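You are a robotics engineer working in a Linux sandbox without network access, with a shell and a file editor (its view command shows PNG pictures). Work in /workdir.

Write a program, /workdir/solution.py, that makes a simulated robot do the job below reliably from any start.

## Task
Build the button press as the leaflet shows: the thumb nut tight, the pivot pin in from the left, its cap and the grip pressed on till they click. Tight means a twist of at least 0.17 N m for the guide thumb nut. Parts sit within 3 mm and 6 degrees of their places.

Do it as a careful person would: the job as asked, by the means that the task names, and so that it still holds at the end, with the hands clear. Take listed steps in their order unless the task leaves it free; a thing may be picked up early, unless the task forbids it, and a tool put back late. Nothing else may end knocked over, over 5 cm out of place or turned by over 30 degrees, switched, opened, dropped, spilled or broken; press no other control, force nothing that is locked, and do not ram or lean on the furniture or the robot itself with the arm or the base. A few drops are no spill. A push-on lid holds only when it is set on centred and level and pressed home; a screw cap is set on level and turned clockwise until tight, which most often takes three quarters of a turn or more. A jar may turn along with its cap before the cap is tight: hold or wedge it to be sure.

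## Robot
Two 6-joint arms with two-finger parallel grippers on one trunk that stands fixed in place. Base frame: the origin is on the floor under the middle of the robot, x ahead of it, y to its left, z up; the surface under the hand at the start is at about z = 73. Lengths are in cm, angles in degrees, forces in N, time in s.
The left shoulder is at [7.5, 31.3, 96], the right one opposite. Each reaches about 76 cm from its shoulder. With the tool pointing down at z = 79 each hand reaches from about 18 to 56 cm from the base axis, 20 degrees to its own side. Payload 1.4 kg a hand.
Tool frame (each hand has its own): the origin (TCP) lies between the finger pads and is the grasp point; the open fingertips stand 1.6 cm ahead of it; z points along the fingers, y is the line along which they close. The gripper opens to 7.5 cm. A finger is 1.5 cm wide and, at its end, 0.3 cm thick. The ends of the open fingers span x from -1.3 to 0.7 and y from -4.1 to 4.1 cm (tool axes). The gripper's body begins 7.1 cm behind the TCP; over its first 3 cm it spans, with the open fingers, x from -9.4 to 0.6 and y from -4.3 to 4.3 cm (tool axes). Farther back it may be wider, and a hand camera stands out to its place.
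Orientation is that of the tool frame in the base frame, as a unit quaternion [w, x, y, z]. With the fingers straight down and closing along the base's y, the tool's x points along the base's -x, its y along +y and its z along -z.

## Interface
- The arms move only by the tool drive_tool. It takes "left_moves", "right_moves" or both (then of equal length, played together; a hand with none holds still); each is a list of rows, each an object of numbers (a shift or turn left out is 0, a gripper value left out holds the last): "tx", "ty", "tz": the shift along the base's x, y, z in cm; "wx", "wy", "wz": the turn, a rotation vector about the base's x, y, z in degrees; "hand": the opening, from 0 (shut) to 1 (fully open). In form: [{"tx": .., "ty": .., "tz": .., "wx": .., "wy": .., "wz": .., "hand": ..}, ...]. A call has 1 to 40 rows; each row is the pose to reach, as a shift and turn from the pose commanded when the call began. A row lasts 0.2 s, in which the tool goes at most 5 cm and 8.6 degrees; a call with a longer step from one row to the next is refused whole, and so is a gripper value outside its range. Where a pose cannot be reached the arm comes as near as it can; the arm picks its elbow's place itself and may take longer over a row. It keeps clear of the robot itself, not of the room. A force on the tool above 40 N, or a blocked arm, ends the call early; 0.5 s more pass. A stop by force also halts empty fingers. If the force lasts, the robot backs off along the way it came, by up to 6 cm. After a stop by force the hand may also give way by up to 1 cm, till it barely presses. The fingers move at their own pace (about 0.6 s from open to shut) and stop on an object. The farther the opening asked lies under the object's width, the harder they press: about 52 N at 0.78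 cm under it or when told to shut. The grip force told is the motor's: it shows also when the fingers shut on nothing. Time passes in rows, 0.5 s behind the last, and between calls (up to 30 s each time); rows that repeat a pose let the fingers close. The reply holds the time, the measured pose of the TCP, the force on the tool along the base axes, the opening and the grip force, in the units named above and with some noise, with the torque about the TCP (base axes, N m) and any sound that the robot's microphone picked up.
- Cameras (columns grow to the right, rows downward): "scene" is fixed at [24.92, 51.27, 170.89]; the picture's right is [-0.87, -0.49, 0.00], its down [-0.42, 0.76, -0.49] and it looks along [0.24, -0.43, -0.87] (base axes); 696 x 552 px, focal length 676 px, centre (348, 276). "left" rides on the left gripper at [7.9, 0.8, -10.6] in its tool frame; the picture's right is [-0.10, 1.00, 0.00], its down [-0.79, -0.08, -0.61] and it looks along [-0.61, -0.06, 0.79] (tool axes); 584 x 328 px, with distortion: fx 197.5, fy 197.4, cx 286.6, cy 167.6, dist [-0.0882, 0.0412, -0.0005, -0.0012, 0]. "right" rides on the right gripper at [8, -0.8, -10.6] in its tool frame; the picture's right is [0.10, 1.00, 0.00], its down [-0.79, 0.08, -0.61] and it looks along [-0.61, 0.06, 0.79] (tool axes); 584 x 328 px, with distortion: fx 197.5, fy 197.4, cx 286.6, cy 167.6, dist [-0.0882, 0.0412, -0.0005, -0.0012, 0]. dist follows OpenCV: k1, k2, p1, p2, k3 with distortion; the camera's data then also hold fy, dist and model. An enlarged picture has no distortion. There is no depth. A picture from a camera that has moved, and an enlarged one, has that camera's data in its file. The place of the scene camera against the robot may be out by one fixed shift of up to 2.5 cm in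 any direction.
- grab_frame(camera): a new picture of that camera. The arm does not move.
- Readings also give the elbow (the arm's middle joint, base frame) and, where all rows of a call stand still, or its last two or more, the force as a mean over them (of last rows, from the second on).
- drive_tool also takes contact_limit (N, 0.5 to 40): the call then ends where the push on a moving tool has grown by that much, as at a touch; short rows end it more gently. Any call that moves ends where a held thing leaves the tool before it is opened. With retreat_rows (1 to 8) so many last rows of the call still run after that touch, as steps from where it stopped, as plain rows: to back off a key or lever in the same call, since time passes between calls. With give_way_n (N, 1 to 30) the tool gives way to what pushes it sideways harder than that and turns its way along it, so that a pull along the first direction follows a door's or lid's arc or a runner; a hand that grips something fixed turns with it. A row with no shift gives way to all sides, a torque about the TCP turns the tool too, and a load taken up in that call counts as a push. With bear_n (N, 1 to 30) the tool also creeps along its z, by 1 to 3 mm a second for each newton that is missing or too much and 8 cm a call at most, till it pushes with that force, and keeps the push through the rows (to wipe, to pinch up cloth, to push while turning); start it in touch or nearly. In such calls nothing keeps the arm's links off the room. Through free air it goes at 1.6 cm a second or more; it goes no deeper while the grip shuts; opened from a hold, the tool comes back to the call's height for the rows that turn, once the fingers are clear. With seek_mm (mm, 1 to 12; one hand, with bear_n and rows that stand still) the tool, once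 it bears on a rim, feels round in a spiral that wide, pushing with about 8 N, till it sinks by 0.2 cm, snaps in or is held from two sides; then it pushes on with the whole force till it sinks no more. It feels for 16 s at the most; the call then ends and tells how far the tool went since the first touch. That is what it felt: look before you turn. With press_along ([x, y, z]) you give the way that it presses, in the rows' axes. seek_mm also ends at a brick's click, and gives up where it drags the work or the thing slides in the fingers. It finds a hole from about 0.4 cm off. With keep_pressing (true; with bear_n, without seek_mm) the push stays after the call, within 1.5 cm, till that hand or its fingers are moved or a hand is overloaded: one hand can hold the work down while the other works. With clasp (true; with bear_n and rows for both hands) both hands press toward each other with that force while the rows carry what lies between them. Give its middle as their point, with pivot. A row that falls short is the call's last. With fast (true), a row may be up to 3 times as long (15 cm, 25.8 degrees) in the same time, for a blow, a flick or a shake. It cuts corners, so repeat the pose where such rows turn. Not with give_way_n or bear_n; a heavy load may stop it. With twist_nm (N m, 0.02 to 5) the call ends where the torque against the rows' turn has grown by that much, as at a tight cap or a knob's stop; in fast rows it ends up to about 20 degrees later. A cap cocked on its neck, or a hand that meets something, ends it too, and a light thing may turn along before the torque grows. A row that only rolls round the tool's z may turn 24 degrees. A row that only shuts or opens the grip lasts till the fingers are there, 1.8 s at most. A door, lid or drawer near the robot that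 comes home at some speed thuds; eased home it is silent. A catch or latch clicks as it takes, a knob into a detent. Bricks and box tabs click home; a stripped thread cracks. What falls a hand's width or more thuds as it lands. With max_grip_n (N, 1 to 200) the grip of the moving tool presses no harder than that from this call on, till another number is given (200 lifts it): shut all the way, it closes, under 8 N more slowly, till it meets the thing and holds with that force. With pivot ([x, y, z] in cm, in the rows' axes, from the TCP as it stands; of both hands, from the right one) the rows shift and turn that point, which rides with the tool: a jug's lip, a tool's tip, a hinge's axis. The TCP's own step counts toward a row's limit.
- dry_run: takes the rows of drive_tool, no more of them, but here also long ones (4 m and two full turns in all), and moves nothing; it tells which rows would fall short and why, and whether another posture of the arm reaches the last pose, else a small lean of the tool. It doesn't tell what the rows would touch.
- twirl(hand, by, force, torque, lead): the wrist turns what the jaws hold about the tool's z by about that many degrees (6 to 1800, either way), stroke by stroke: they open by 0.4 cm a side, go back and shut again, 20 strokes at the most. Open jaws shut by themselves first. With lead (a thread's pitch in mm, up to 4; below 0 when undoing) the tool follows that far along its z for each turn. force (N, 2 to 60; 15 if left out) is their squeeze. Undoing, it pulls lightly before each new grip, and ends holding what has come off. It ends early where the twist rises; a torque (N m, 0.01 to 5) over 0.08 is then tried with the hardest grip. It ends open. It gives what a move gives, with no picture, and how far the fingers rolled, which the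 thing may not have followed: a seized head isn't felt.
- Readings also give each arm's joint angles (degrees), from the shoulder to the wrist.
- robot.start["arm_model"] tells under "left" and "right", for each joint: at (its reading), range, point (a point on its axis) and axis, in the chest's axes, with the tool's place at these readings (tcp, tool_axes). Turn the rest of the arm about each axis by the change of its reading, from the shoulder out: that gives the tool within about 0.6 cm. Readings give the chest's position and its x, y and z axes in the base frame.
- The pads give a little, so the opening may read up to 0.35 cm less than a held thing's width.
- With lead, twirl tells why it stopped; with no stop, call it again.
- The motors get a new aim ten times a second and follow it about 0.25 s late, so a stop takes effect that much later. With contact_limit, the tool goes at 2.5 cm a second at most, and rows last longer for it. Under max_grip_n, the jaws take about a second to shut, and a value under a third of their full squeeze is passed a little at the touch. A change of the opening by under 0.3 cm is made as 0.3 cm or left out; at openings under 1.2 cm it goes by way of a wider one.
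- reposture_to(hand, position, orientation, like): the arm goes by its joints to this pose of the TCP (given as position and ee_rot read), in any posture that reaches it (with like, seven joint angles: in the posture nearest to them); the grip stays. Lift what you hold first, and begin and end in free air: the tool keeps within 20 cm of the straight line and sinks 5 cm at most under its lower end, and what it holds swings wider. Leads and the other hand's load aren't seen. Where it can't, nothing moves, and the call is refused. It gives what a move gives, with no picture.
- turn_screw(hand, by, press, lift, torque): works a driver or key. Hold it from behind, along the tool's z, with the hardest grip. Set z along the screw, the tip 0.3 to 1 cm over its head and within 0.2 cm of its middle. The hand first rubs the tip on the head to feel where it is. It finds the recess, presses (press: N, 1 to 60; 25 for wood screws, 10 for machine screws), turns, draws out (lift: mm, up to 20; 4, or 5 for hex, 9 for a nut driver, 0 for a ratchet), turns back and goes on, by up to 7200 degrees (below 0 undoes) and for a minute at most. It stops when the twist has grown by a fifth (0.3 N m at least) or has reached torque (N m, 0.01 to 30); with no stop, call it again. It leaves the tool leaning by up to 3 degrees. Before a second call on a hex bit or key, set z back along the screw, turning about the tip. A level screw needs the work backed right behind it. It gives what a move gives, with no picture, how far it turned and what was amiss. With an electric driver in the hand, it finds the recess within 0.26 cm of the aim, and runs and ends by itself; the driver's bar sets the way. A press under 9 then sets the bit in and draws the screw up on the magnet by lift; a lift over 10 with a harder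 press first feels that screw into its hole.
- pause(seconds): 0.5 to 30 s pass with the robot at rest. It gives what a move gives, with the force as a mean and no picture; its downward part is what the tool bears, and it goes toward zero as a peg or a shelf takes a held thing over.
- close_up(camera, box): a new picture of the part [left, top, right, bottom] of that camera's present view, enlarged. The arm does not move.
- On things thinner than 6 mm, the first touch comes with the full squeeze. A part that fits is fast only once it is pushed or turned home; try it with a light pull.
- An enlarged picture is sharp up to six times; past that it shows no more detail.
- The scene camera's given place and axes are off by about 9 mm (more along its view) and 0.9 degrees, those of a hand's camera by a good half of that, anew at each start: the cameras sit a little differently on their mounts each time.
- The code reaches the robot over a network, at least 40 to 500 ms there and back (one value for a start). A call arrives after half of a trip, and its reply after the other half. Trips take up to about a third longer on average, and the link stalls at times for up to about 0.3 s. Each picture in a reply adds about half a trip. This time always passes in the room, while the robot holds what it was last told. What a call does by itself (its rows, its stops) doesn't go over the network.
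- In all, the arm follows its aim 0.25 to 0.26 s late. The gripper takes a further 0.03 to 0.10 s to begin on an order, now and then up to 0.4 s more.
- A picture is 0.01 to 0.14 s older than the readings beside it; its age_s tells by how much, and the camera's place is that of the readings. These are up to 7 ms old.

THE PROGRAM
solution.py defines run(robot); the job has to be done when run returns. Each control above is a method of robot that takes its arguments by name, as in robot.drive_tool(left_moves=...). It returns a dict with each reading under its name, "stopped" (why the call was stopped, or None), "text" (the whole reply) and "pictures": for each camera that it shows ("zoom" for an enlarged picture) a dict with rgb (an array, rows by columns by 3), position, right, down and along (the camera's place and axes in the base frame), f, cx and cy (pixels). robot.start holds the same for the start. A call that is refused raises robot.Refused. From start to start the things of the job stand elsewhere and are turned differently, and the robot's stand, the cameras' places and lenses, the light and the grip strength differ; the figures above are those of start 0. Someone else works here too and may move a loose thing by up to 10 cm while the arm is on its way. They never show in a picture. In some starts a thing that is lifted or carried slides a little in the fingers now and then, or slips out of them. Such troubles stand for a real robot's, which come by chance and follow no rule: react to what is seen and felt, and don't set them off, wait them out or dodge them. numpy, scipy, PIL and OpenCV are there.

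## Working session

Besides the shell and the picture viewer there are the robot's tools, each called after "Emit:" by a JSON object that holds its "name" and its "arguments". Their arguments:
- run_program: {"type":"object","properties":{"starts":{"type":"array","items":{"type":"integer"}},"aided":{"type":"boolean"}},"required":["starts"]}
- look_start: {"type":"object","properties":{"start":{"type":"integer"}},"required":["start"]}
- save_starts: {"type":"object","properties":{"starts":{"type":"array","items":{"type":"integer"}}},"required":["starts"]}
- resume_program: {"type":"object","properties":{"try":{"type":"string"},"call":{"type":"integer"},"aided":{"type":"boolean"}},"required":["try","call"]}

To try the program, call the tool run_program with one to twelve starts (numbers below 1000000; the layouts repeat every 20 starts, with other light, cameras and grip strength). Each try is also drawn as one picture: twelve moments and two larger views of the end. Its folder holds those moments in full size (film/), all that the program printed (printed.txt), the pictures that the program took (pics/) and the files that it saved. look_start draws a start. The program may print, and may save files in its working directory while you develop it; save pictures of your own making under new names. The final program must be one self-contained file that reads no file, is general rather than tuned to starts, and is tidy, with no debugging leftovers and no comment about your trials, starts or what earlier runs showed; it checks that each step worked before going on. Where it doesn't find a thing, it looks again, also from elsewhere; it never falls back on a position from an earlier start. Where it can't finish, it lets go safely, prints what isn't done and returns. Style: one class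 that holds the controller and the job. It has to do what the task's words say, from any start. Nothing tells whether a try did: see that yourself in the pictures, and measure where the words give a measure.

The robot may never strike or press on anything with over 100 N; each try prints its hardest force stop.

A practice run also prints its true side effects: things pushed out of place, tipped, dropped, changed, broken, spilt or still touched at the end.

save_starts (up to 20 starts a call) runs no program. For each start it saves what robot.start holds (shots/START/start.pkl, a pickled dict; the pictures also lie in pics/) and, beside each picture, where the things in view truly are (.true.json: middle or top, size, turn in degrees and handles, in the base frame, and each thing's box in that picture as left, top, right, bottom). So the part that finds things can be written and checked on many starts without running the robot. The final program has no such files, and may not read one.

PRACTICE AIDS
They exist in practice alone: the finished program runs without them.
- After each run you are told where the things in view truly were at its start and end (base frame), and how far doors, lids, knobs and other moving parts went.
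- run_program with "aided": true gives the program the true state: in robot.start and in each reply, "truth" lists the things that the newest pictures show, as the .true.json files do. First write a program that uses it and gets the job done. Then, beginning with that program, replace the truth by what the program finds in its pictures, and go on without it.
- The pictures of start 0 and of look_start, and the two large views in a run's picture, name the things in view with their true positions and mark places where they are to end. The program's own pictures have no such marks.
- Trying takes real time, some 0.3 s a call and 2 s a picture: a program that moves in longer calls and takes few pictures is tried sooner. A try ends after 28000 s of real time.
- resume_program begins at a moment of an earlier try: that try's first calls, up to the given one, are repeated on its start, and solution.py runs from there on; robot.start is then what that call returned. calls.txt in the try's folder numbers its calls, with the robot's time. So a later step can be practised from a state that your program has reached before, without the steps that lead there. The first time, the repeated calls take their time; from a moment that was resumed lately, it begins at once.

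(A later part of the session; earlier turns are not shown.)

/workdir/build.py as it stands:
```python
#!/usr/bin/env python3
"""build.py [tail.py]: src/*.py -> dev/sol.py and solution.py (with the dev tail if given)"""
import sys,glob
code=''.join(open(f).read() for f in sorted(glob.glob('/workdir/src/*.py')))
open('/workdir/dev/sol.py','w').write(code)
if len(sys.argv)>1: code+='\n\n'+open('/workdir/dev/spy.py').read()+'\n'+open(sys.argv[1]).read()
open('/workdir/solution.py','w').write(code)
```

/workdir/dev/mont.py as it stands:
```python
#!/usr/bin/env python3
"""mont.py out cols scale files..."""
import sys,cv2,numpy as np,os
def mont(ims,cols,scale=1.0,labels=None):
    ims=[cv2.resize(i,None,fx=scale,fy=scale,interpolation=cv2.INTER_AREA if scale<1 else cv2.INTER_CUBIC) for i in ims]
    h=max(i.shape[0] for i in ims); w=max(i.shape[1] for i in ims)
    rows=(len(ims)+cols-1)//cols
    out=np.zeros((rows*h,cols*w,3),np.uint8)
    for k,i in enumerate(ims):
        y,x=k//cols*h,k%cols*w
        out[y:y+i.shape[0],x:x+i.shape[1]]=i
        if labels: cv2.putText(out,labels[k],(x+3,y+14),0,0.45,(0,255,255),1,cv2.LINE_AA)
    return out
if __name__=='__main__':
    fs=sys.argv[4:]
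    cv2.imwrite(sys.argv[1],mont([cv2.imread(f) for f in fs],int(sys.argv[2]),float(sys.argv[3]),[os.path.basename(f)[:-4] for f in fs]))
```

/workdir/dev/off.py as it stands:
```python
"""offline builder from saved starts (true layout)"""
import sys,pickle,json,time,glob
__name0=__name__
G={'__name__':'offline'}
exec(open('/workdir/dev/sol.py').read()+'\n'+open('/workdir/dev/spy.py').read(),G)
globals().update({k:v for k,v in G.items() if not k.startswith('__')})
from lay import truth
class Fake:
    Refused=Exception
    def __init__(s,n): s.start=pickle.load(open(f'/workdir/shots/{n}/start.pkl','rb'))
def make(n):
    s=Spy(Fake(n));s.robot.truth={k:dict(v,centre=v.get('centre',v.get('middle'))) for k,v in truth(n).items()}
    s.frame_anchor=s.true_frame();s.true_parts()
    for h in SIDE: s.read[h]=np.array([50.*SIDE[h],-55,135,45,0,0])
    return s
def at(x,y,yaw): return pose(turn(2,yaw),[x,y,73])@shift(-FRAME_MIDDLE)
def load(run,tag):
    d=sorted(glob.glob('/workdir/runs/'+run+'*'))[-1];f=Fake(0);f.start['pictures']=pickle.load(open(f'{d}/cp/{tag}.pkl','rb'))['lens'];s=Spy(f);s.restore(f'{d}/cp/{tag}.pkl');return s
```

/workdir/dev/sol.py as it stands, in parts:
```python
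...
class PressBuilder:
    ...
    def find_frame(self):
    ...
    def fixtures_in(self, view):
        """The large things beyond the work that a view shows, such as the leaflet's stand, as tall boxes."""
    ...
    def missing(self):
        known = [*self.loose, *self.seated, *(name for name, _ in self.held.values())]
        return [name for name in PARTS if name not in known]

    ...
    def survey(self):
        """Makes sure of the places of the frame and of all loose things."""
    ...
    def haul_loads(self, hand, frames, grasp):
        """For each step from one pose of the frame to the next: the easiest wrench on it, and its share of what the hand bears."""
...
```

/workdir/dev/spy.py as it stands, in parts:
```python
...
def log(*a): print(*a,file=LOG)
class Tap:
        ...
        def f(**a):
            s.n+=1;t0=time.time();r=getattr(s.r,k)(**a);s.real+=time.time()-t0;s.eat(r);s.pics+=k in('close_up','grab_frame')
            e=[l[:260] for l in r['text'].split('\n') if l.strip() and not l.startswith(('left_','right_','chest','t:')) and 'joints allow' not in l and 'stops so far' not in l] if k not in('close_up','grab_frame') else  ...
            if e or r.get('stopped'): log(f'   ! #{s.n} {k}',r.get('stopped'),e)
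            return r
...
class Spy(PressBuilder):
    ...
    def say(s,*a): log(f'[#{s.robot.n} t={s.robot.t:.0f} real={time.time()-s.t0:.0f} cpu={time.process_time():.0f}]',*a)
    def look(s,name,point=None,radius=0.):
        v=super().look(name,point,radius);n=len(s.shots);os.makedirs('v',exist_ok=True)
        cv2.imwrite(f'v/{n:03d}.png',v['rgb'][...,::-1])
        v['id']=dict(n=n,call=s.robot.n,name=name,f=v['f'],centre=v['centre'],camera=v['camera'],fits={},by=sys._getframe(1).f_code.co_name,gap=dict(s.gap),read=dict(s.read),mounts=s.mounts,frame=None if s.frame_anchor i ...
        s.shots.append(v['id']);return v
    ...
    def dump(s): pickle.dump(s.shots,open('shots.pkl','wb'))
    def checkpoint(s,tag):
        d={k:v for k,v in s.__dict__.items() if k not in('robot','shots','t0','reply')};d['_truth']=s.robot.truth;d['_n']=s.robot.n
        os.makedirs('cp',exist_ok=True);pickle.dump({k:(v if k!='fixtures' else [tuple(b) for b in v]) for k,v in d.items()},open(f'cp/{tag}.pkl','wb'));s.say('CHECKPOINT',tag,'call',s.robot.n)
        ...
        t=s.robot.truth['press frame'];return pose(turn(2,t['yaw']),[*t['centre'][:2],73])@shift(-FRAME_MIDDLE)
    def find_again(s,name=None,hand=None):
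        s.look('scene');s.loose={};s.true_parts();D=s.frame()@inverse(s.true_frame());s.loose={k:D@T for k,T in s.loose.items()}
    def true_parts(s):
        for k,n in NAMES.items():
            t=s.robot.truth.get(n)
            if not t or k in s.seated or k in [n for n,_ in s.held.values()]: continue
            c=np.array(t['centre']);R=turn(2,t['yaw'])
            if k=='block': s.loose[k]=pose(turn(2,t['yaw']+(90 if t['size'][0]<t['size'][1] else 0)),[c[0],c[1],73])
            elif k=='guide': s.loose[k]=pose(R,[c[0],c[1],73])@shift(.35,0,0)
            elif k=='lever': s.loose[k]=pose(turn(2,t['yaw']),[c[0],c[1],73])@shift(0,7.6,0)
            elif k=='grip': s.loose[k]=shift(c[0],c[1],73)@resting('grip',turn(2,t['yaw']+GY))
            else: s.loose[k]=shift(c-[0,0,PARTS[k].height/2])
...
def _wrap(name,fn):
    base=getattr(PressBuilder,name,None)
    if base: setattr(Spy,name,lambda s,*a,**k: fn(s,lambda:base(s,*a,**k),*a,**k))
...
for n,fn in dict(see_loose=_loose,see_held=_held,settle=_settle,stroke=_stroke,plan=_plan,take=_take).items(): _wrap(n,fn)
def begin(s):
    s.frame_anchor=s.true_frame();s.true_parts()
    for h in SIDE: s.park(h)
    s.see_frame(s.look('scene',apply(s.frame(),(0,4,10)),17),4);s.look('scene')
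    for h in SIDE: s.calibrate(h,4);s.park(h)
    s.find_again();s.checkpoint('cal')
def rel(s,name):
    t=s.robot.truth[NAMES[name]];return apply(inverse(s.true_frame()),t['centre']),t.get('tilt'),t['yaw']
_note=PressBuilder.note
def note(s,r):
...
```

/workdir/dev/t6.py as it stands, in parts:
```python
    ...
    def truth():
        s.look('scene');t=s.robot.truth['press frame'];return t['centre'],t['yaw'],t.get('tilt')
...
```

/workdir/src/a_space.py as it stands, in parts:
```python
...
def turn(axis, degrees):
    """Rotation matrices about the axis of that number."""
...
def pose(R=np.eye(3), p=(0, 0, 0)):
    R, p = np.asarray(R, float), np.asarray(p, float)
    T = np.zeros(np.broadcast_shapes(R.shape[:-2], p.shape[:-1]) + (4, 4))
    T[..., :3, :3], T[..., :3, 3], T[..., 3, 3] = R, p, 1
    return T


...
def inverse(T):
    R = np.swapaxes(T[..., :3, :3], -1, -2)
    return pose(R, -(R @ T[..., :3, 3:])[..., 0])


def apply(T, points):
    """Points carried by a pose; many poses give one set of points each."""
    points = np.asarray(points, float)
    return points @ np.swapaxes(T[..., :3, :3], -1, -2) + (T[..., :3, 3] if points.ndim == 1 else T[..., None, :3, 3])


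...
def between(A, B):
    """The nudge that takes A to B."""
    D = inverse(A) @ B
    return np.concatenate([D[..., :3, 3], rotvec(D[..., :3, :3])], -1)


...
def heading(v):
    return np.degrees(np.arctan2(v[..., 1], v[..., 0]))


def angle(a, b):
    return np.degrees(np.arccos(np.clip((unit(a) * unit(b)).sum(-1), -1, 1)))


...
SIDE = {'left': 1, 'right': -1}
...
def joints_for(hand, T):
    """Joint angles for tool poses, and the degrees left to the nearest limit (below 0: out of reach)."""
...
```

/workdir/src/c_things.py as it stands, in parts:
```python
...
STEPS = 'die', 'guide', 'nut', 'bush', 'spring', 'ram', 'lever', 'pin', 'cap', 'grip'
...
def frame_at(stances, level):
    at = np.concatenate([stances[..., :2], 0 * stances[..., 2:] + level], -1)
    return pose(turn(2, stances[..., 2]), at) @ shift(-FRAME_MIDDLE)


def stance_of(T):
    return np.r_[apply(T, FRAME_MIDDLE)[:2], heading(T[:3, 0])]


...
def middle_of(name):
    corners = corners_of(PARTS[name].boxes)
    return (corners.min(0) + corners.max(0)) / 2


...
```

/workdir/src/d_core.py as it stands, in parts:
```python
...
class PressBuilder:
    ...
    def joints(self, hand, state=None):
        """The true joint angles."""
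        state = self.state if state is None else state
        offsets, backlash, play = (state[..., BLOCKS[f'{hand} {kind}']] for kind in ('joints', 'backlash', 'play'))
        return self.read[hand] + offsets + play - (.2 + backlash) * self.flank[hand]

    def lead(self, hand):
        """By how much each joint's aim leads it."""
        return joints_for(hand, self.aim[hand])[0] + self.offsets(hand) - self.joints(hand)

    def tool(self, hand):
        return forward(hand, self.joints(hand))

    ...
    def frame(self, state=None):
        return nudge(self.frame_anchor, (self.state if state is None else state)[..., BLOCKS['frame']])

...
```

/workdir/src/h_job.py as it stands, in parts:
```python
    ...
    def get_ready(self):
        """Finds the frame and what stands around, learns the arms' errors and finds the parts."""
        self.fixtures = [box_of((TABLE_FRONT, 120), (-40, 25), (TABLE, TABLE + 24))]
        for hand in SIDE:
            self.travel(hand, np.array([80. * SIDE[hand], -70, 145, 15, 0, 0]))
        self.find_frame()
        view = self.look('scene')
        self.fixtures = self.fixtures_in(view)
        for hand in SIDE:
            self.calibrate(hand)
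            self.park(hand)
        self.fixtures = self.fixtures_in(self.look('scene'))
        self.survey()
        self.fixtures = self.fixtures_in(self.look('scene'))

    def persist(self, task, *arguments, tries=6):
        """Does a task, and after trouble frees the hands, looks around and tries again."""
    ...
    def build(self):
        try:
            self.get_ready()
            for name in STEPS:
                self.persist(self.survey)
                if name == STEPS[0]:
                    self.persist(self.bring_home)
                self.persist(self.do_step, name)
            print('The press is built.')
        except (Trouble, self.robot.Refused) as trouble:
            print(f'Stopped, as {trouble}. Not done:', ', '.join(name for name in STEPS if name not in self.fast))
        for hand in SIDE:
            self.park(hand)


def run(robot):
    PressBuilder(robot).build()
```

```bash
cd /workdir; python - <<'EOF'
p='dev/off.py';s=open(p).read()
s=s.replace("    for h in SIDE: s.read[h]","""    if 'block' not in s.loose: a,b=s.loose['pin'][:3,3],s.loose['die'][:3,3];s.loose['block']=pose(turn(2,heading(b-a)),[*a[:2],73])
    for h in SIDE: s.read[h]""")
open(p,'w').write(s)
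EOF
export OMP_NUM_THREADS=1 OPENBLAS_NUM_THREADS=1; time python /tmp/h.py
```

```text
0 [  54.    4. -170.] -> [ 46.9  -7.5 -85.9] len 23 1s blk 4.9 ['guide', 'lever'] | l z16 t30 n23 e0.82  0s
1 [ 52.  -6. -13.] -> [ 47.7  -8.6 -83.8] len 17 2s blk 3.4 [] | r z16 t30 n17 e0.81  0s
2 [ 55.  -5. -90.] -> [ 47.3  -7.7 -81.7] len 11 1s blk 5.3 ['lever'] | r z16 t50 n11 e0.66  0s
3 [ 49. -13. -87.] -> [ 47.4 -10.3 -84.6] len 5 1s blk 3.7 ['lever'] | l z16 t40 n5 e0.86  0s
4 [ 53.  -8. 168.] -> [ 47.1  -8.4 274. ] len 24 1s blk 2.3 ['spring', 'lever'] | r z21 t30 n17 e0.85 | r z16 t60 n8 e0.85  0s
5 [ 64. -10. -15.] -> [ 46.4 -10.9 -83.5] len 26 1s blk 2.9 ['lever'] | r z16 t50 n26 e1.53  0s
6 [ 59. -26. -12.] -> [ 47.  -12.6 -85.8] len 55 1s blk 0.9 ['lever', 'cap'] | r z21 t40 n41 e1.75 | r z21 t20 n11 e0.76 | l z16 t60 n3 e0.75 | r z21 t10 n3 e1.39  0s
7 [ 62. -15. -94.] -> [ 47.8 -14.4 -83.6] len 17 1s blk 2.2 ['spring', 'lever', 'cap'] | r z16 t50 n15 e0.67 | l z16 t50 n3 e0.59  0s
8 [ 54.   1. -90.] -> [ 48.7  -4.4 -84.4] len 9 1s blk 9.0 ['nut'] | r z16 t40 n7 e0.87 | r z21 t80 n3 e1.20  0s
9 [ 62. -15. -19.] -> [ 47.6 -10.9 -84.5] len 22 1s blk 2.9 ['lever', 'cap'] | r z16 t40 n22 e0.90  0s
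10 [ 60. -13.  -9.] -> [ 48.5  -8.7 -83.1] len 23 1s blk 2.3 ['guide', 'nut'] | r z16 t50 n23 e1.31  0s
11 [ 65. -14. -92.] -> [ 48.3 -10.5 -84.9] len 20 1s blk 9.0 ['nut', 'spring', 'cap'] | r z16 t60 n17 e0.41 | l z16 t60 n4 e0.49  0s
12 [ 54. -10. -91.] -> [ 47.5  -9.5 -85.5] len 8 1s blk 9.0 ['bush', 'cap'] | r z16 t50 n8 e0.44  0s
13 [ 67. -31. -81.] -> [ 47.2 -11.  -85.2] len 48 1s blk 4.4 ['guide', 'lever', 'cap', 'grip'] | r z16 t60 n9 e0.45 | r z16 t40 n25 e0.70 | r z16 t30 n9 e0.89 | l z21 t80 n8 e1.12  1s
14 [ 40. -16.  90.] -> [ 44.5 -13.3 -81.3] len 50 1s blk 2.0 ['nut', 'spring', 'cap'] | r z16 t0 n9 e0.70 | r z16 t10 n6 e0.95 | r z21 t20 n34 e1.75 | r z16 t30 n4 e0.78  1s
15 [ 53. -16. -79.] -> [ 47.8 -14.7 -83.8] len 8 1s blk 1.7 [] | r z16 t60 n5 e0.30 | r z21 t40 n4 e1.41  0s
16 [ 55. -13.  -2.] -> [ 47.4 -13.3 -85.7] len 22 1s blk 2.3 ['lever', 'cap'] | r z16 t40 n22 e0.79  0s
17 [ 47. -14. 179.] -> [ 47.1 -10.2 273.6] len 24 1s blk 3.2 ['spring', 'cap'] | r z21 t30 n24 e0.89  0s
18 [  54.   -2. -102.] -> [ 47.5  -6.2 -83.7] len 10 1s blk 3.9 ['lever'] | r z16 t80 n10 e0.98  0s
19 [ 42. -12. 168.] -> [ 47.4 -10.5 274.3] len 26 1s blk 5.5 ['bush'] | r z21 t20 n17 e0.76 | r z16 t50 n10 e0.83  0s
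real	0m16.201s
user	0m29.642s
sys	0m1.180s
```

View /tmp/a.png

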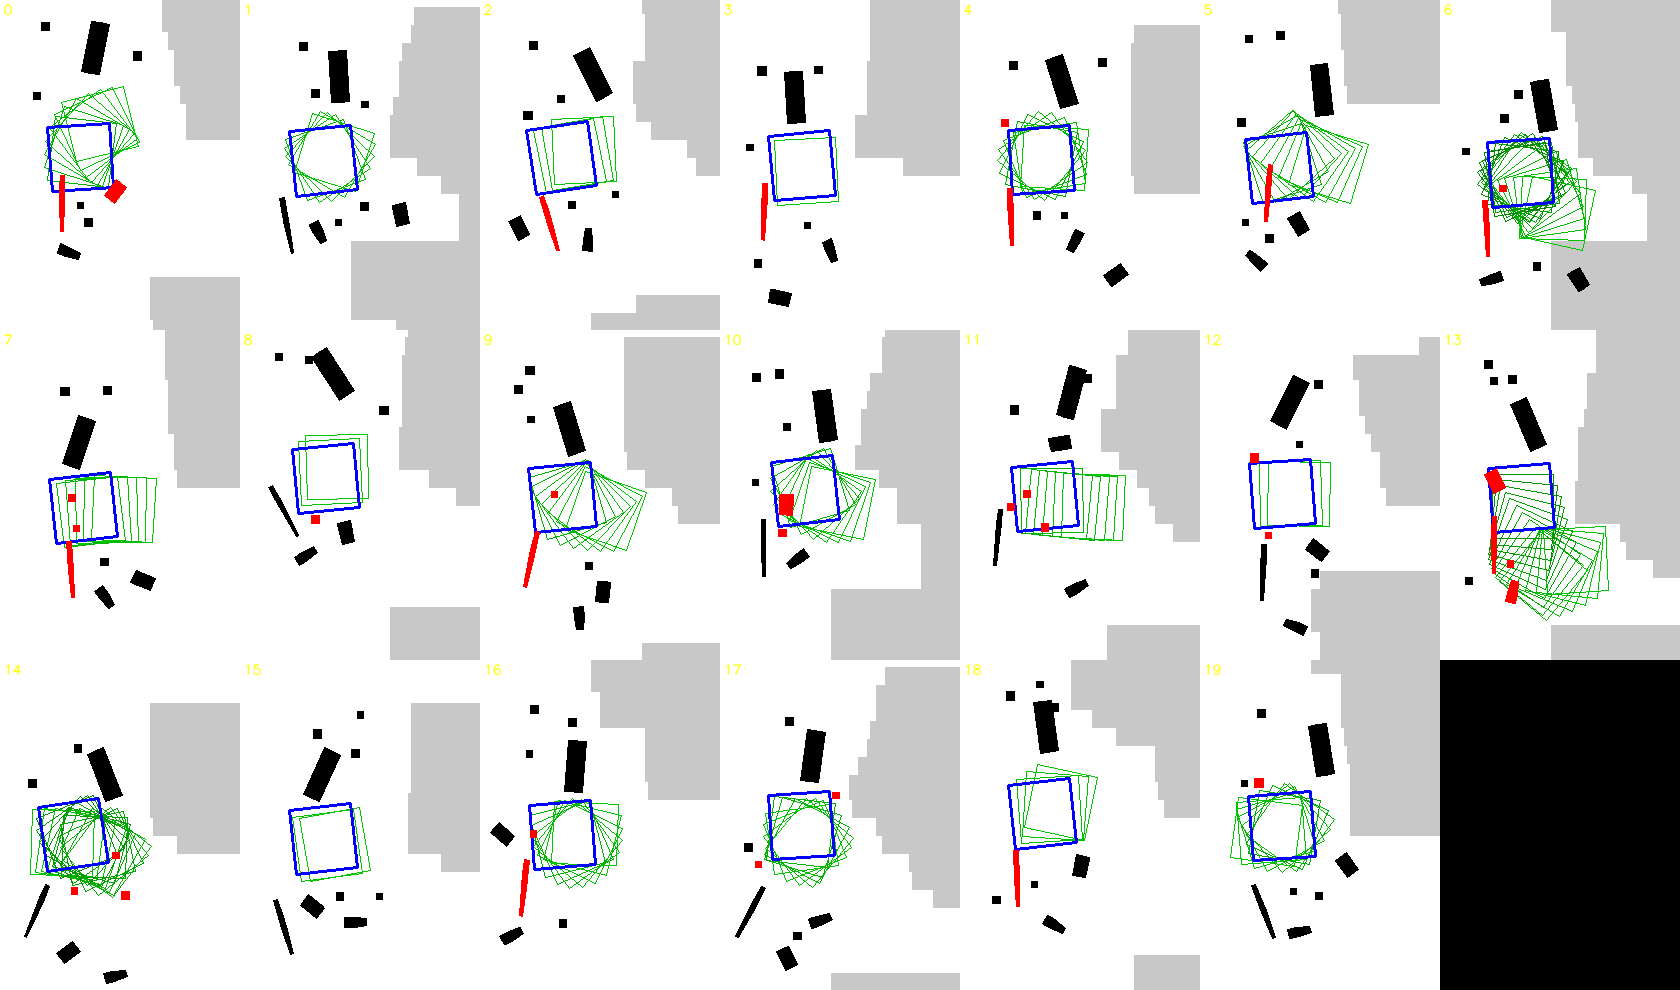

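```bash
cd /workdir; python - <<'EOF'
p='dev/spy.py';s=open(p).read()
a=s.index("    def find_again");b=s.index("    def true_parts")
s=s[:a]+s[b:]
a=s.index("def begin(s)");b=s.index("def rel(s")
s=s[:a]+s[b:]
a=s.index("_note=PressBuilder.note")
s=s[:a]+'''def tf(s):
    t=s.robot.truth.get('press frame');return t and (t['centre'][:2],t['yaw'],t.get('tilt'))
def _step(s,f,name):
    s.say('STEP',name)
    try: f()
    except Trouble as e: s.say('TROUBLE',name,e);raise
    s.say('DONE',name,s.robot.truth and rel(s,name));s.checkpoint(name)
def _haul(s,f,way):
    s.say('haul from',stance_of(s.frame()),tf(s),'to',way[-1],len(way));f();s.say('hauled',stance_of(s.frame()),tf(s))
def _hg(s,f,way):
    h,g,c=f();s.say('  grasp',h,g[:3,3],'tilt',angle(g[:3,2],-Z).round(),'spin',heading(g[:3,1]).round(),c,'to',way[c-1],'effort',s.haul_loads(h,frame_at(way[:c],73.),g)[1].max().round(2));return h,g,c
def _survey(s,f):
    n=len(s.shots);m=s.missing();f();e={}
    if s.robot.truth:
        L=s.loose;s.loose={};s.true_parts();T,s.loose=s.loose,L
        e={k:round(float(d),1) for k in L if k in T and (d:=np.linalg.norm(apply(L[k],middle_of(k))-apply(T[k],middle_of(k))))>1.5}
    s.say('survey',len(s.shots)-n,'pics; sought',m,'errors',e,'frame',stance_of(s.frame()),tf(s))
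def _mark(tag):
    def g(s,f,*a,**k): r=f();s.checkpoint(tag);return r
    return g
def _tell(tag):
    def g(s,f,*a,**k):
        try: r=f()
        except Trouble as e: s.say(tag,'TROUBLE',e);raise
        s.say(tag,[x for x in a if isinstance(x,(str,Exception))],r if not isinstance(r,tuple) else r[0]);return r
    return g
for n,fn in dict(do_step=_step,haul=_haul,haul_grasp=_hg,survey=_survey,get_ready=_mark('ready'),bring_home=_mark('home'),
  **{k:_tell(k) for k in 'see_seated tighten_nut snap_cap snap_grip press recover forget find_frame inspect_loose set_down enter lower'.split()}).items(): _wrap(n,fn)
_push=PressBuilder.push
def push(s,hand,T,*a,**k):
    ok=_push(s,hand,T,*a,**k)
    if sys._getframe(1).f_code.co_name=='drag': log('   drag',ok,'off',between(T if T.ndim==2 else T[-1],s.tool(hand)).round(1),'lead',s.lead(hand).round(1),'F',a[1][-1].round(),a[2][-1].round(1),'gap',s.gap[hand])
    return ok
Spy.push=push
_drive=PressBuilder.drive
def drive(s,aims,gaps=None,**o):
    ok=_drive(s,aims,gaps,**o);by=sys._getframe(1).f_code.co_name
    if by=='press': log('   press',ok,*[f"{k[0]} at {apply(inverse(s.frame()),s.tool(k)[:3,3])} q {s.joints(k).round()} maxlead {np.abs(joints_for(k,aims[k])[0]-s.read[k]).max(0).round(1)}" for k in SIDE])
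    return ok
Spy.drive=drive
def guarded(s,f):
    import traceback
    try: f()
    except Exception: log(traceback.format_exc());print('CRASH',traceback.format_exc()[-300:])
    finally: s.say('END');s.dump()
'''
open(p,'w').write(s)
open('dev/full.py','w').write('''def run(robot):
    cv2.setNumThreads(1);s=Spy(robot);guarded(s,s.build)
''')
p='src/h_job.py';s=open(p).read()
s=s.replace('''        self.find_frame()
        view = self.look('scene')
        self.fixtures = self.fixtures_in(view)
''','''        self.find_frame()
        self.fixtures = self.fixtures_in(self.look('scene'))
''')
s=s.replace('''        self.fixtures = self.fixtures_in(self.look('scene'))
        self.survey()
''','''        self.survey()
''')
s=s.replace('''            self.get_ready()
            for name in STEPS:
                self.persist(self.survey)
                if name == STEPS[0]:
                    self.persist(self.bring_home)
                self.persist(self.do_step, name)
''','''            if not self.loose:
                self.get_ready()
            if not self.seated:
                self.persist(self.bring_home)
            for name in STEPS:
                if name in self.fast:
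                    continue
                self.persist(self.survey)
                self.persist(self.do_step, name)
''')
open(p,'w').write(s)
EOF
python build.py dev/full.py
```

```text
(no output)
```

Emit:
{"name": "run_program", "arguments": {"starts": [0,5,12,13], "aided": true}}

```text
start 0: the program ran to its end; ended at 279 s after 238 calls; force stops 0; side effects: press die is still touched; picture: runs/038_start0/film.png
truly, at the start (base frame, cm): press frame middle [53.7, 4.1, 85.1], turned -170.0 degrees; lower die middle [50.7, 23.6, 76.4], turned -101.0 degrees; guide bush middle [65.9, 26.4, 74.8], turned -135.0 degrees; return spring middle [32.4, 13.0, 74.2], turned -112.0 degrees; press ram middle [35.1, 36.2, 78.0], turned 2.0 degrees; press lever middle [40.7, -22.8, 74.0], turned -1.0 degrees; pivot pin middle [51.8, 29.0, 77.0], turned -101.0 degrees; edge guide middle [58.5, -18.9, 74.1], turned -127.0 degrees; pivot cap middle [46.7, -23.6, 73.8], turned -147.0 degrees; lever grip middle [43.1, -39.2, 74.4], turned 68.0 degrees; guide thumb nut middle [49.5, -29.1, 73.9], turned 0.0 degrees; torn waist middle [39.0, -71.0, 74.7], turned -90.0 degrees; die block middle [51.8, 29.0, 74.6], turned -101.0 degrees; new waist middle [50.0, -71.0, 74.7], turned -90.0 degrees
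truly, at the end (base frame, cm): press frame middle [45.5, -5.9, 85.1], turned -82.0 degrees; lower die middle [19.8, 47.5, 103.3], turned 157.0 degrees; guide bush middle [65.9, 26.4, 74.8], turned -135.0 degrees; return spring middle [32.4, 13.0, 74.2], turned -112.0 degrees; press ram middle [35.1, 36.2, 78.0], turned 2.0 degrees; press lever middle [34.6, -29.1, 74.0], turned -2.0 degrees; pivot pin middle [51.6, 29.1, 77.0], turned -102.0 degrees; edge guide middle [43.7, -56.3, 74.1], turned 55.0 degrees; pivot cap middle [46.7, -23.6, 73.8], turned -147.0 degrees; lever grip middle [43.1, -39.2, 74.4], turned 68.0 degrees; guide thumb nut middle [49.5, -29.1, 73.9], turned 0.0 degrees; torn waist middle [39.0, -71.0, 74.7], turned -90.0 degrees
trying again, as there is no way to take the die
trying again, as there is no way to take the die
trying again, as there is no way to take the die
trying again, as there is no way to take the die
trying again, as there is no way to take the die
Stopped, as no free way for the left hand. Not done: die, guide, nut, bush, spring, ram, lever, pin, cap, grip

start 5: the program ran to its end; ended at 1061 s after 1091 calls; force stops 0; side effects: none; picture: runs/038_start5/film.png
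truly, at the start (base frame, cm): press frame middle [63.6, -10.0, 85.1], turned -15.0 degrees; lower die middle [61.2, 9.7, 76.4], turned -84.0 degrees; guide bush middle [33.8, 4.1, 74.8], turned -1.0 degrees; return spring middle [36.3, 32.0, 74.2], turned 33.0 degrees; press ram middle [46.9, 33.1, 78.0], turned -10.0 degrees; press lever middle [42.7, -19.4, 74.0], turned -5.0 degrees; pivot pin middle [60.6, 15.1, 77.0], turned -84.0 degrees; edge guide middle [52.9, -29.7, 74.1], turned -59.0 degrees; pivot cap middle [35.1, -29.2, 73.8], turned 150.0 degrees; lever grip middle [38.6, -41.7, 74.4], turned -132.0 degrees; guide thumb nut middle [43.2, -34.5, 73.9], turned -172.0 degrees; pink coat button middle [61.2, 58.2, 74.2], turned 146.0 degrees
truly, at the end (base frame, cm): press frame middle [48.4, -11.1, 85.1], turned -86.0 degrees; lower die middle [52.2, 18.3, 74.2], turned -29.0 degrees; guide bush middle [33.8, 4.1, 74.8], turned -1.0 degrees; return spring middle [36.3, 32.0, 74.2], turned 33.0 degrees; press ram middle [46.9, 33.1, 78.0], turned -10.0 degrees; press lever middle [50.6, -45.9, 74.0], turned -15.0 degrees; pivot pin middle [60.3, 15.3, 77.0], turned -86.0 degrees; edge guide middle [52.0, -30.0, 74.1], turned -40.0 degrees; pivot cap middle [35.1, -29.2, 73.8], turned 150.0 degrees; lever grip middle [38.6, -41.7, 74.4], turned -132.0 degrees; guide thumb nut middle [43.2, -34.5, 73.9], turned -172.0 degrees; die block middle [60.3, 15.3, 74.6], turned -86.0 degrees
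trying again, as no free way for the left hand
trying again, as the die is nowhere to be seen
trying again, as the die could not be taken
trying again, as the die could not be taken
trying again, as there is no way to take the die
Stopped, as there is no way to take the die. Not done: die, guide, nut, bush, spring, ram, lever, pin, cap, grip

start 12: the program ran to its end; ended at 360 s after 313 calls; force stops 0; side effects: none; picture: runs/038_start12/film.png
truly, at the start (base frame, cm): press frame middle [54.0, -9.7, 85.1], turned -91.0 degrees; lower die middle [47.6, 16.0, 76.4], turned -117.0 degrees; guide bush middle [38.1, 2.4, 74.8], turned 161.0 degrees; return spring middle [53.1, 6.9, 74.2], turned -116.0 degrees; press ram middle [59.6, 26.8, 78.0], turned 88.0 degrees; press lever middle [41.1, -35.8, 74.0], turned -2.0 degrees; pivot pin middle [50.1, 20.9, 77.0], turned -117.0 degrees; edge guide middle [59.1, -28.4, 74.1], turned 142.0 degrees; pivot cap middle [42.8, -23.5, 73.8], turned -103.0 degrees; lever grip middle [51.7, -53.9, 74.4], turned -112.0 degrees; guide thumb nut middle [58.4, -36.2, 73.9], turned -70.0 degrees; die block middle [50.1, 20.9, 74.6], turned -117.0 degrees; pink coat button middle [61.2, 53.2, 74.2], turned 146.0 degrees; blue coat button middle [61.3, 57.5, 74.2], turned -82.0 degrees
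truly, at the end (base frame, cm): press frame middle [46.1, -9.2, 85.1], turned -83.0 degrees; lower die middle [41.7, -8.1, 78.9], turned -152.0 degrees; guide bush middle [37.2, 35.3, 74.8], turned 10.0 degrees; return spring middle [53.1, 6.9, 74.2], turned -116.0 degrees; press ram middle [59.6, 26.8, 78.0], turned 88.0 degrees; press lever middle [41.1, -35.7, 74.0], turned -2.0 degrees; pivot pin middle [50.1, 20.9, 77.0], turned -118.0 degrees; edge guide middle [59.1, -28.4, 74.1], turned 142.0 degrees; pivot cap middle [34.4, 14.0, 73.8], turned -55.0 degrees; lever grip middle [51.7, -53.9, 74.4], turned -112.0 degrees; guide thumb nut middle [58.4, -36.2, 73.9], turned -70.0 degrees
trying again, as there is no way to take the die
trying again, as there is no way to take the die
trying again, as there is no way to take the guide
trying again, as there is no way to take the guide
trying again, as there is no way to take the guide
trying again, as there is no way to take the guide
trying again, as there is no way to take the guide
Stopped, as there is no way to take the guide. Not done: guide, nut, bush, spring, ram, lever, pin, cap, grip

start 13: the program ran to its end; ended at 166 s after 119 calls; force stops 0; side effects: none; picture: runs/038_start13/film.png
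truly, at the start (base frame, cm): press frame middle [66.9, -31.0, 85.1], turned -81.0 degrees; lower die middle [51.6, 8.4, 76.4], turned -67.0 degrees; guide bush middle [36.2, 33.5, 74.8], turned -135.0 degrees; return spring middle [37.9, 28.0, 74.2], turned -30.0 degrees; press ram middle [44.1, 28.5, 78.0], turned 171.0 degrees; press lever middle [38.0, -26.7, 74.0], turned -1.0 degrees; pivot pin middle [49.5, 13.5, 77.0], turned -67.0 degrees; edge guide middle [38.3, -5.3, 74.1], turned -66.0 degrees; pivot cap middle [43.6, -33.0, 73.8], turned 122.0 degrees; lever grip middle [44.2, -42.3, 74.4], turned 168.0 degrees; guide thumb nut middle [29.7, -38.6, 73.9], turned 57.0 degrees; die block middle [49.5, 13.5, 74.6], turned -67.0 degrees
truly, at the end (base frame, cm): press frame middle [66.9, -31.0, 85.1], turned -81.0 degrees; lower die middle [51.6, 8.4, 76.4], turned -67.0 degrees; guide bush middle [36.2, 33.5, 74.8], turned -135.0 degrees; return spring middle [37.9, 28.0, 74.2], turned -30.0 degrees; press ram middle [44.1, 28.5, 78.0], turned 171.0 degrees; press lever middle [38.0, -26.7, 74.0], turned -1.0 degrees; pivot pin middle [49.5, 13.5, 77.0], turned -67.0 degrees; edge guide middle [38.3, -5.3, 74.1], turned -66.0 degrees; pivot cap middle [43.6, -33.0, 73.8], turned 122.0 degrees; lever grip middle [44.2, -42.3, 74.4], turned 168.0 degrees; guide thumb nut middle [29.7, -38.6, 73.9], turned 57.0 degrees
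Stopped, as no free way for the right hand. Not done: die, guide, nut, bush, spring, ram, lever, pin, cap, grip
```

```bash
cd /workdir; grep -v "^   v" runs/038_start0/log.txt | cut -c1-230 | head -70; echo; grep -v "^   v" runs/038_start13/log.txt | cut -c1-200 | tail
```

```text
[#4 t=10 real=9 cpu=3] find_frame [] None
[#45 t=63 real=63 cpu=18] survey 14 pics; sought ['die', 'guide', 'nut', 'bush', 'spring', 'ram', 'lever', 'pin', 'cap', 'grip', 'block'] errors {'lever': 1.6, 'grip': 1.9, 'guide': 1.8, 'nut': 1.8, 'cap': 1.7} frame [  53.18    2
[#46 t=63 real=64 cpu=18] CHECKPOINT ready call 46
[#46 t=63 real=65 cpu=19] plan lever right 0 [ 42.04 -56.71]
[#48 t=80 real=68 cpu=19] take right lever False gap 3.59 [  7.  28. 115.  35.  -0. -99.]
[#55 t=84 real=77 cpu=22] forget ['lever'] None
[#67 t=107 real=117 cpu=40] inspect_loose ['lever'] None
[#67 t=107 real=117 cpu=40] survey 17 pics; sought [] errors {'grip': 1.8, 'guide': 1.8, 'nut': 1.8, 'cap': 1.6, 'lever': 1.7} frame [  53.18    2.87 -171.69] ([53.7, 4.1], -170.0, 0)
[#67 t=107 real=117 cpu=40] plan guide right 30 [ 42.21 -57.72]
[#77 t=123 real=125 cpu=41] take right guide True gap 4.37 [ 9. 61. 67. 32. 19. 38.]
[#83 t=136 real=135 cpu=41] set_down ['right'] None
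[#97 t=140 real=149 cpu=45] survey 13 pics; sought [] errors {'grip': 1.8, 'nut': 1.7, 'spring': 1.8, 'cap': 1.6, 'lever': 1.8, 'guide': 2.1} frame [  53.18    2.88 -171.68] ([53.7, 4.1], -170.0, 0)
[#97 t=140 real=149 cpu=45] haul from [  53.18    2.88 -171.68] ([53.7, 4.1], -170.0, 0) to [ 47.08  -8.1  -85.5 ] 23
[#97 t=140 real=150 cpu=46]   grasp right [ 0.   5.5 21. ] tilt 40.0 spin -90.0 23 to [ 47.08  -8.1  -85.5 ] effort 0.83
   ! #104 drive_tool stopped in row 7 (right hand): the arm was blocked; the commanded pose is now the measured one ['stopped in row 7 (right hand): the arm was blocked; the commanded pose is now the measured one']
   drag False off [-0.2  1.7  0.4 -2.2 -0.2 -3. ] lead [-0.1  0.1  0.1 -0.2 -0.  -0. ] F [ 0. -3. 14.] [-0.2  0.1  1.2] gap 3.81
[#107 t=164 real=159 cpu=46] hauled [  51.51    2.51 -152.48] ([51.9, 3.8], -152.0, 0)
[#121 t=168 real=173 cpu=50] survey 13 pics; sought [] errors {'grip': 1.7, 'nut': 1.7, 'spring': 1.8, 'cap': 1.5, 'lever': 1.8, 'guide': 2.1} frame [  51.33    2.66 -153.34] ([51.9, 3.8], -152.0, 0)
[#121 t=168 real=173 cpu=50] haul from [  51.33    2.66 -153.34] ([51.9, 3.8], -152.0, 0) to [ 47.08  -8.1  -85.5 ] 19
[#121 t=168 real=173 cpu=50]   grasp left [ 0.   0.2 15.8] tilt 30.0 spin 180.0 19 to [ 47.08  -8.1  -85.5 ] effort 0.76
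   drag True off [-0.8 -0.6  0.1  0.4 -1.  -0.5] lead [-0.3 -5.3 -0.8 -4.1 -2.9  4.8] F [-2. -2. 14.] [-0.2  0.6  0.6] gap 3.97
   drag True off [ 0.7  0.6 -0.2 -1.3  1.5 -2. ] lead [-0.3 -3.5 -4.1 -7.   1.7  4.2] F [-0. -0. 14.] [-0.2  0.3  0.9] gap 3.97
   drag True off [ 1.5  1.7 -1.4 -3.4  3.3 -2. ] lead [ 1.  -1.6 -5.  -5.8  6.7  1.6] F [-0.  2. 14.] [0.1 0.2 1.2] gap 3.97
   drag True off [ 1.6  2.2 -1.8 -4.2  4.2 -2.1] lead [ 1.5 -1.5 -4.8 -9.1  5.4  0.2] F [-0.  2. 14.] [0.1 0.2 1.2] gap 3.97
   drag True off [ 1.  -0.3 -0.3  0.5  2.1 -0.8] lead [ 0.3  0.2  0.6 -1.8  1.9 -1.4] F [-0.  0.  0.] [0. 0. 0.] gap 3.97
[#133 t=196 real=190 cpu=51] hauled [ 46.13  -6.93 -84.31] ([45.5, -5.9], -82.0, 0)
[#147 t=201 real=204 cpu=55] survey 13 pics; sought [] errors {'grip': 1.8, 'nut': 1.7, 'spring': 1.9, 'cap': 1.6, 'lever': 1.9, 'guide': 2.1} frame [ 44.74  -6.98 -82.88] ([45.5, -5.9], -82.0, 0)
[#147 t=201 real=204 cpu=55] CHECKPOINT home call 147
[#160 t=201 real=216 cpu=60] survey 13 pics; sought [] errors {'grip': 1.8, 'nut': 1.7, 'spring': 1.9, 'cap': 1.6, 'lever': 2.3, 'guide': 2.1} frame [ 44.74  -6.99 -82.88] ([45.5, -5.9], -82.0, 0)
[#160 t=201 real=216 cpu=60] STEP die
[#160 t=201 real=218 cpu=62] TROUBLE die there is no way to take the die
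[#160 t=201 real=218 cpu=62] recover [Trouble('there is no way to take the die')] None
[#173 t=201 real=231 cpu=66] survey 13 pics; sought [] errors {'grip': 1.8, 'nut': 1.7, 'spring': 1.9, 'cap': 1.6, 'lever': 2.2, 'guide': 2.1} frame [ 44.74  -6.99 -82.88] ([45.5, -5.9], -82.0, 0)
[#173 t=201 real=231 cpu=66] STEP die
[#173 t=201 real=233 cpu=68] TROUBLE die there is no way to take the die
[#173 t=201 real=233 cpu=68] recover [Trouble('there is no way to take the die')] None
[#186 t=201 real=246 cpu=72] survey 13 pics; sought [] errors {'grip': 1.8, 'nut': 1.7, 'spring': 1.9, 'cap': 1.6, 'lever': 2.2, 'guide': 2.1} frame [ 44.74  -6.99 -82.88] ([45.5, -5.9], -82.0, 0)
[#186 t=201 real=246 cpu=72] STEP die
[#186 t=201 real=248 cpu=74] TROUBLE die there is no way to take the die
[#186 t=201 real=248 cpu=74] recover [Trouble('there is no way to take the die')] None
[#199 t=201 real=261 cpu=78] survey 13 pics; sought [] errors {'grip': 1.8, 'nut': 1.7, 'spring': 1.9, 'cap': 1.6, 'lever': 2.2, 'guide': 2.2} frame [ 44.74  -6.99 -82.88] ([45.5, -5.9], -82.0, 0)
[#199 t=201 real=261 cpu=78] STEP die
[#199 t=201 real=263 cpu=80] TROUBLE die there is no way to take the die
[#199 t=201 real=263 cpu=80] recover [Trouble('there is no way to take the die')] None
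[#212 t=201 real=276 cpu=84] survey 13 pics; sought [] errors {'grip': 1.8, 'nut': 1.7, 'cap': 1.6, 'lever': 2.7, 'guide': 2.2} frame [ 44.74  -6.99 -82.88] ([45.5, -5.9], -82.0, 0)
[#212 t=201 real=276 cpu=84] STEP die
[#212 t=201 real=278 cpu=87] TROUBLE die there is no way to take the die
[#212 t=201 real=278 cpu=87] recover [Trouble('there is no way to take the die')] None
[#225 t=201 real=291 cpu=91] survey 13 pics; sought [] errors {'grip': 1.8, 'nut': 1.7, 'cap': 1.6, 'lever': 2.2, 'guide': 2.2} frame [ 44.74  -6.99 -82.88] ([45.5, -5.9], -82.0, 0)
[#225 t=201 real=291 cpu=91] STEP die
[#225 t=201 real=291 cpu=91] plan die left 40 None
   settle in 3
[#237 t=271 real=301 cpu=91] take left die True gap 2.24 [-29.  52.  89.  40.  40. -92.]
[#237 t=271 real=302 cpu=92] TROUBLE die no free way for the left hand
[#238 t=279 real=308 cpu=92] END

[#5 t=16 real=12 cpu=3] find_frame [] None
[#117 t=158 real=190 cpu=71] inspect_loose TROUBLE no free way for the right hand
[#119 t=166 real=193 cpu=71] END
```

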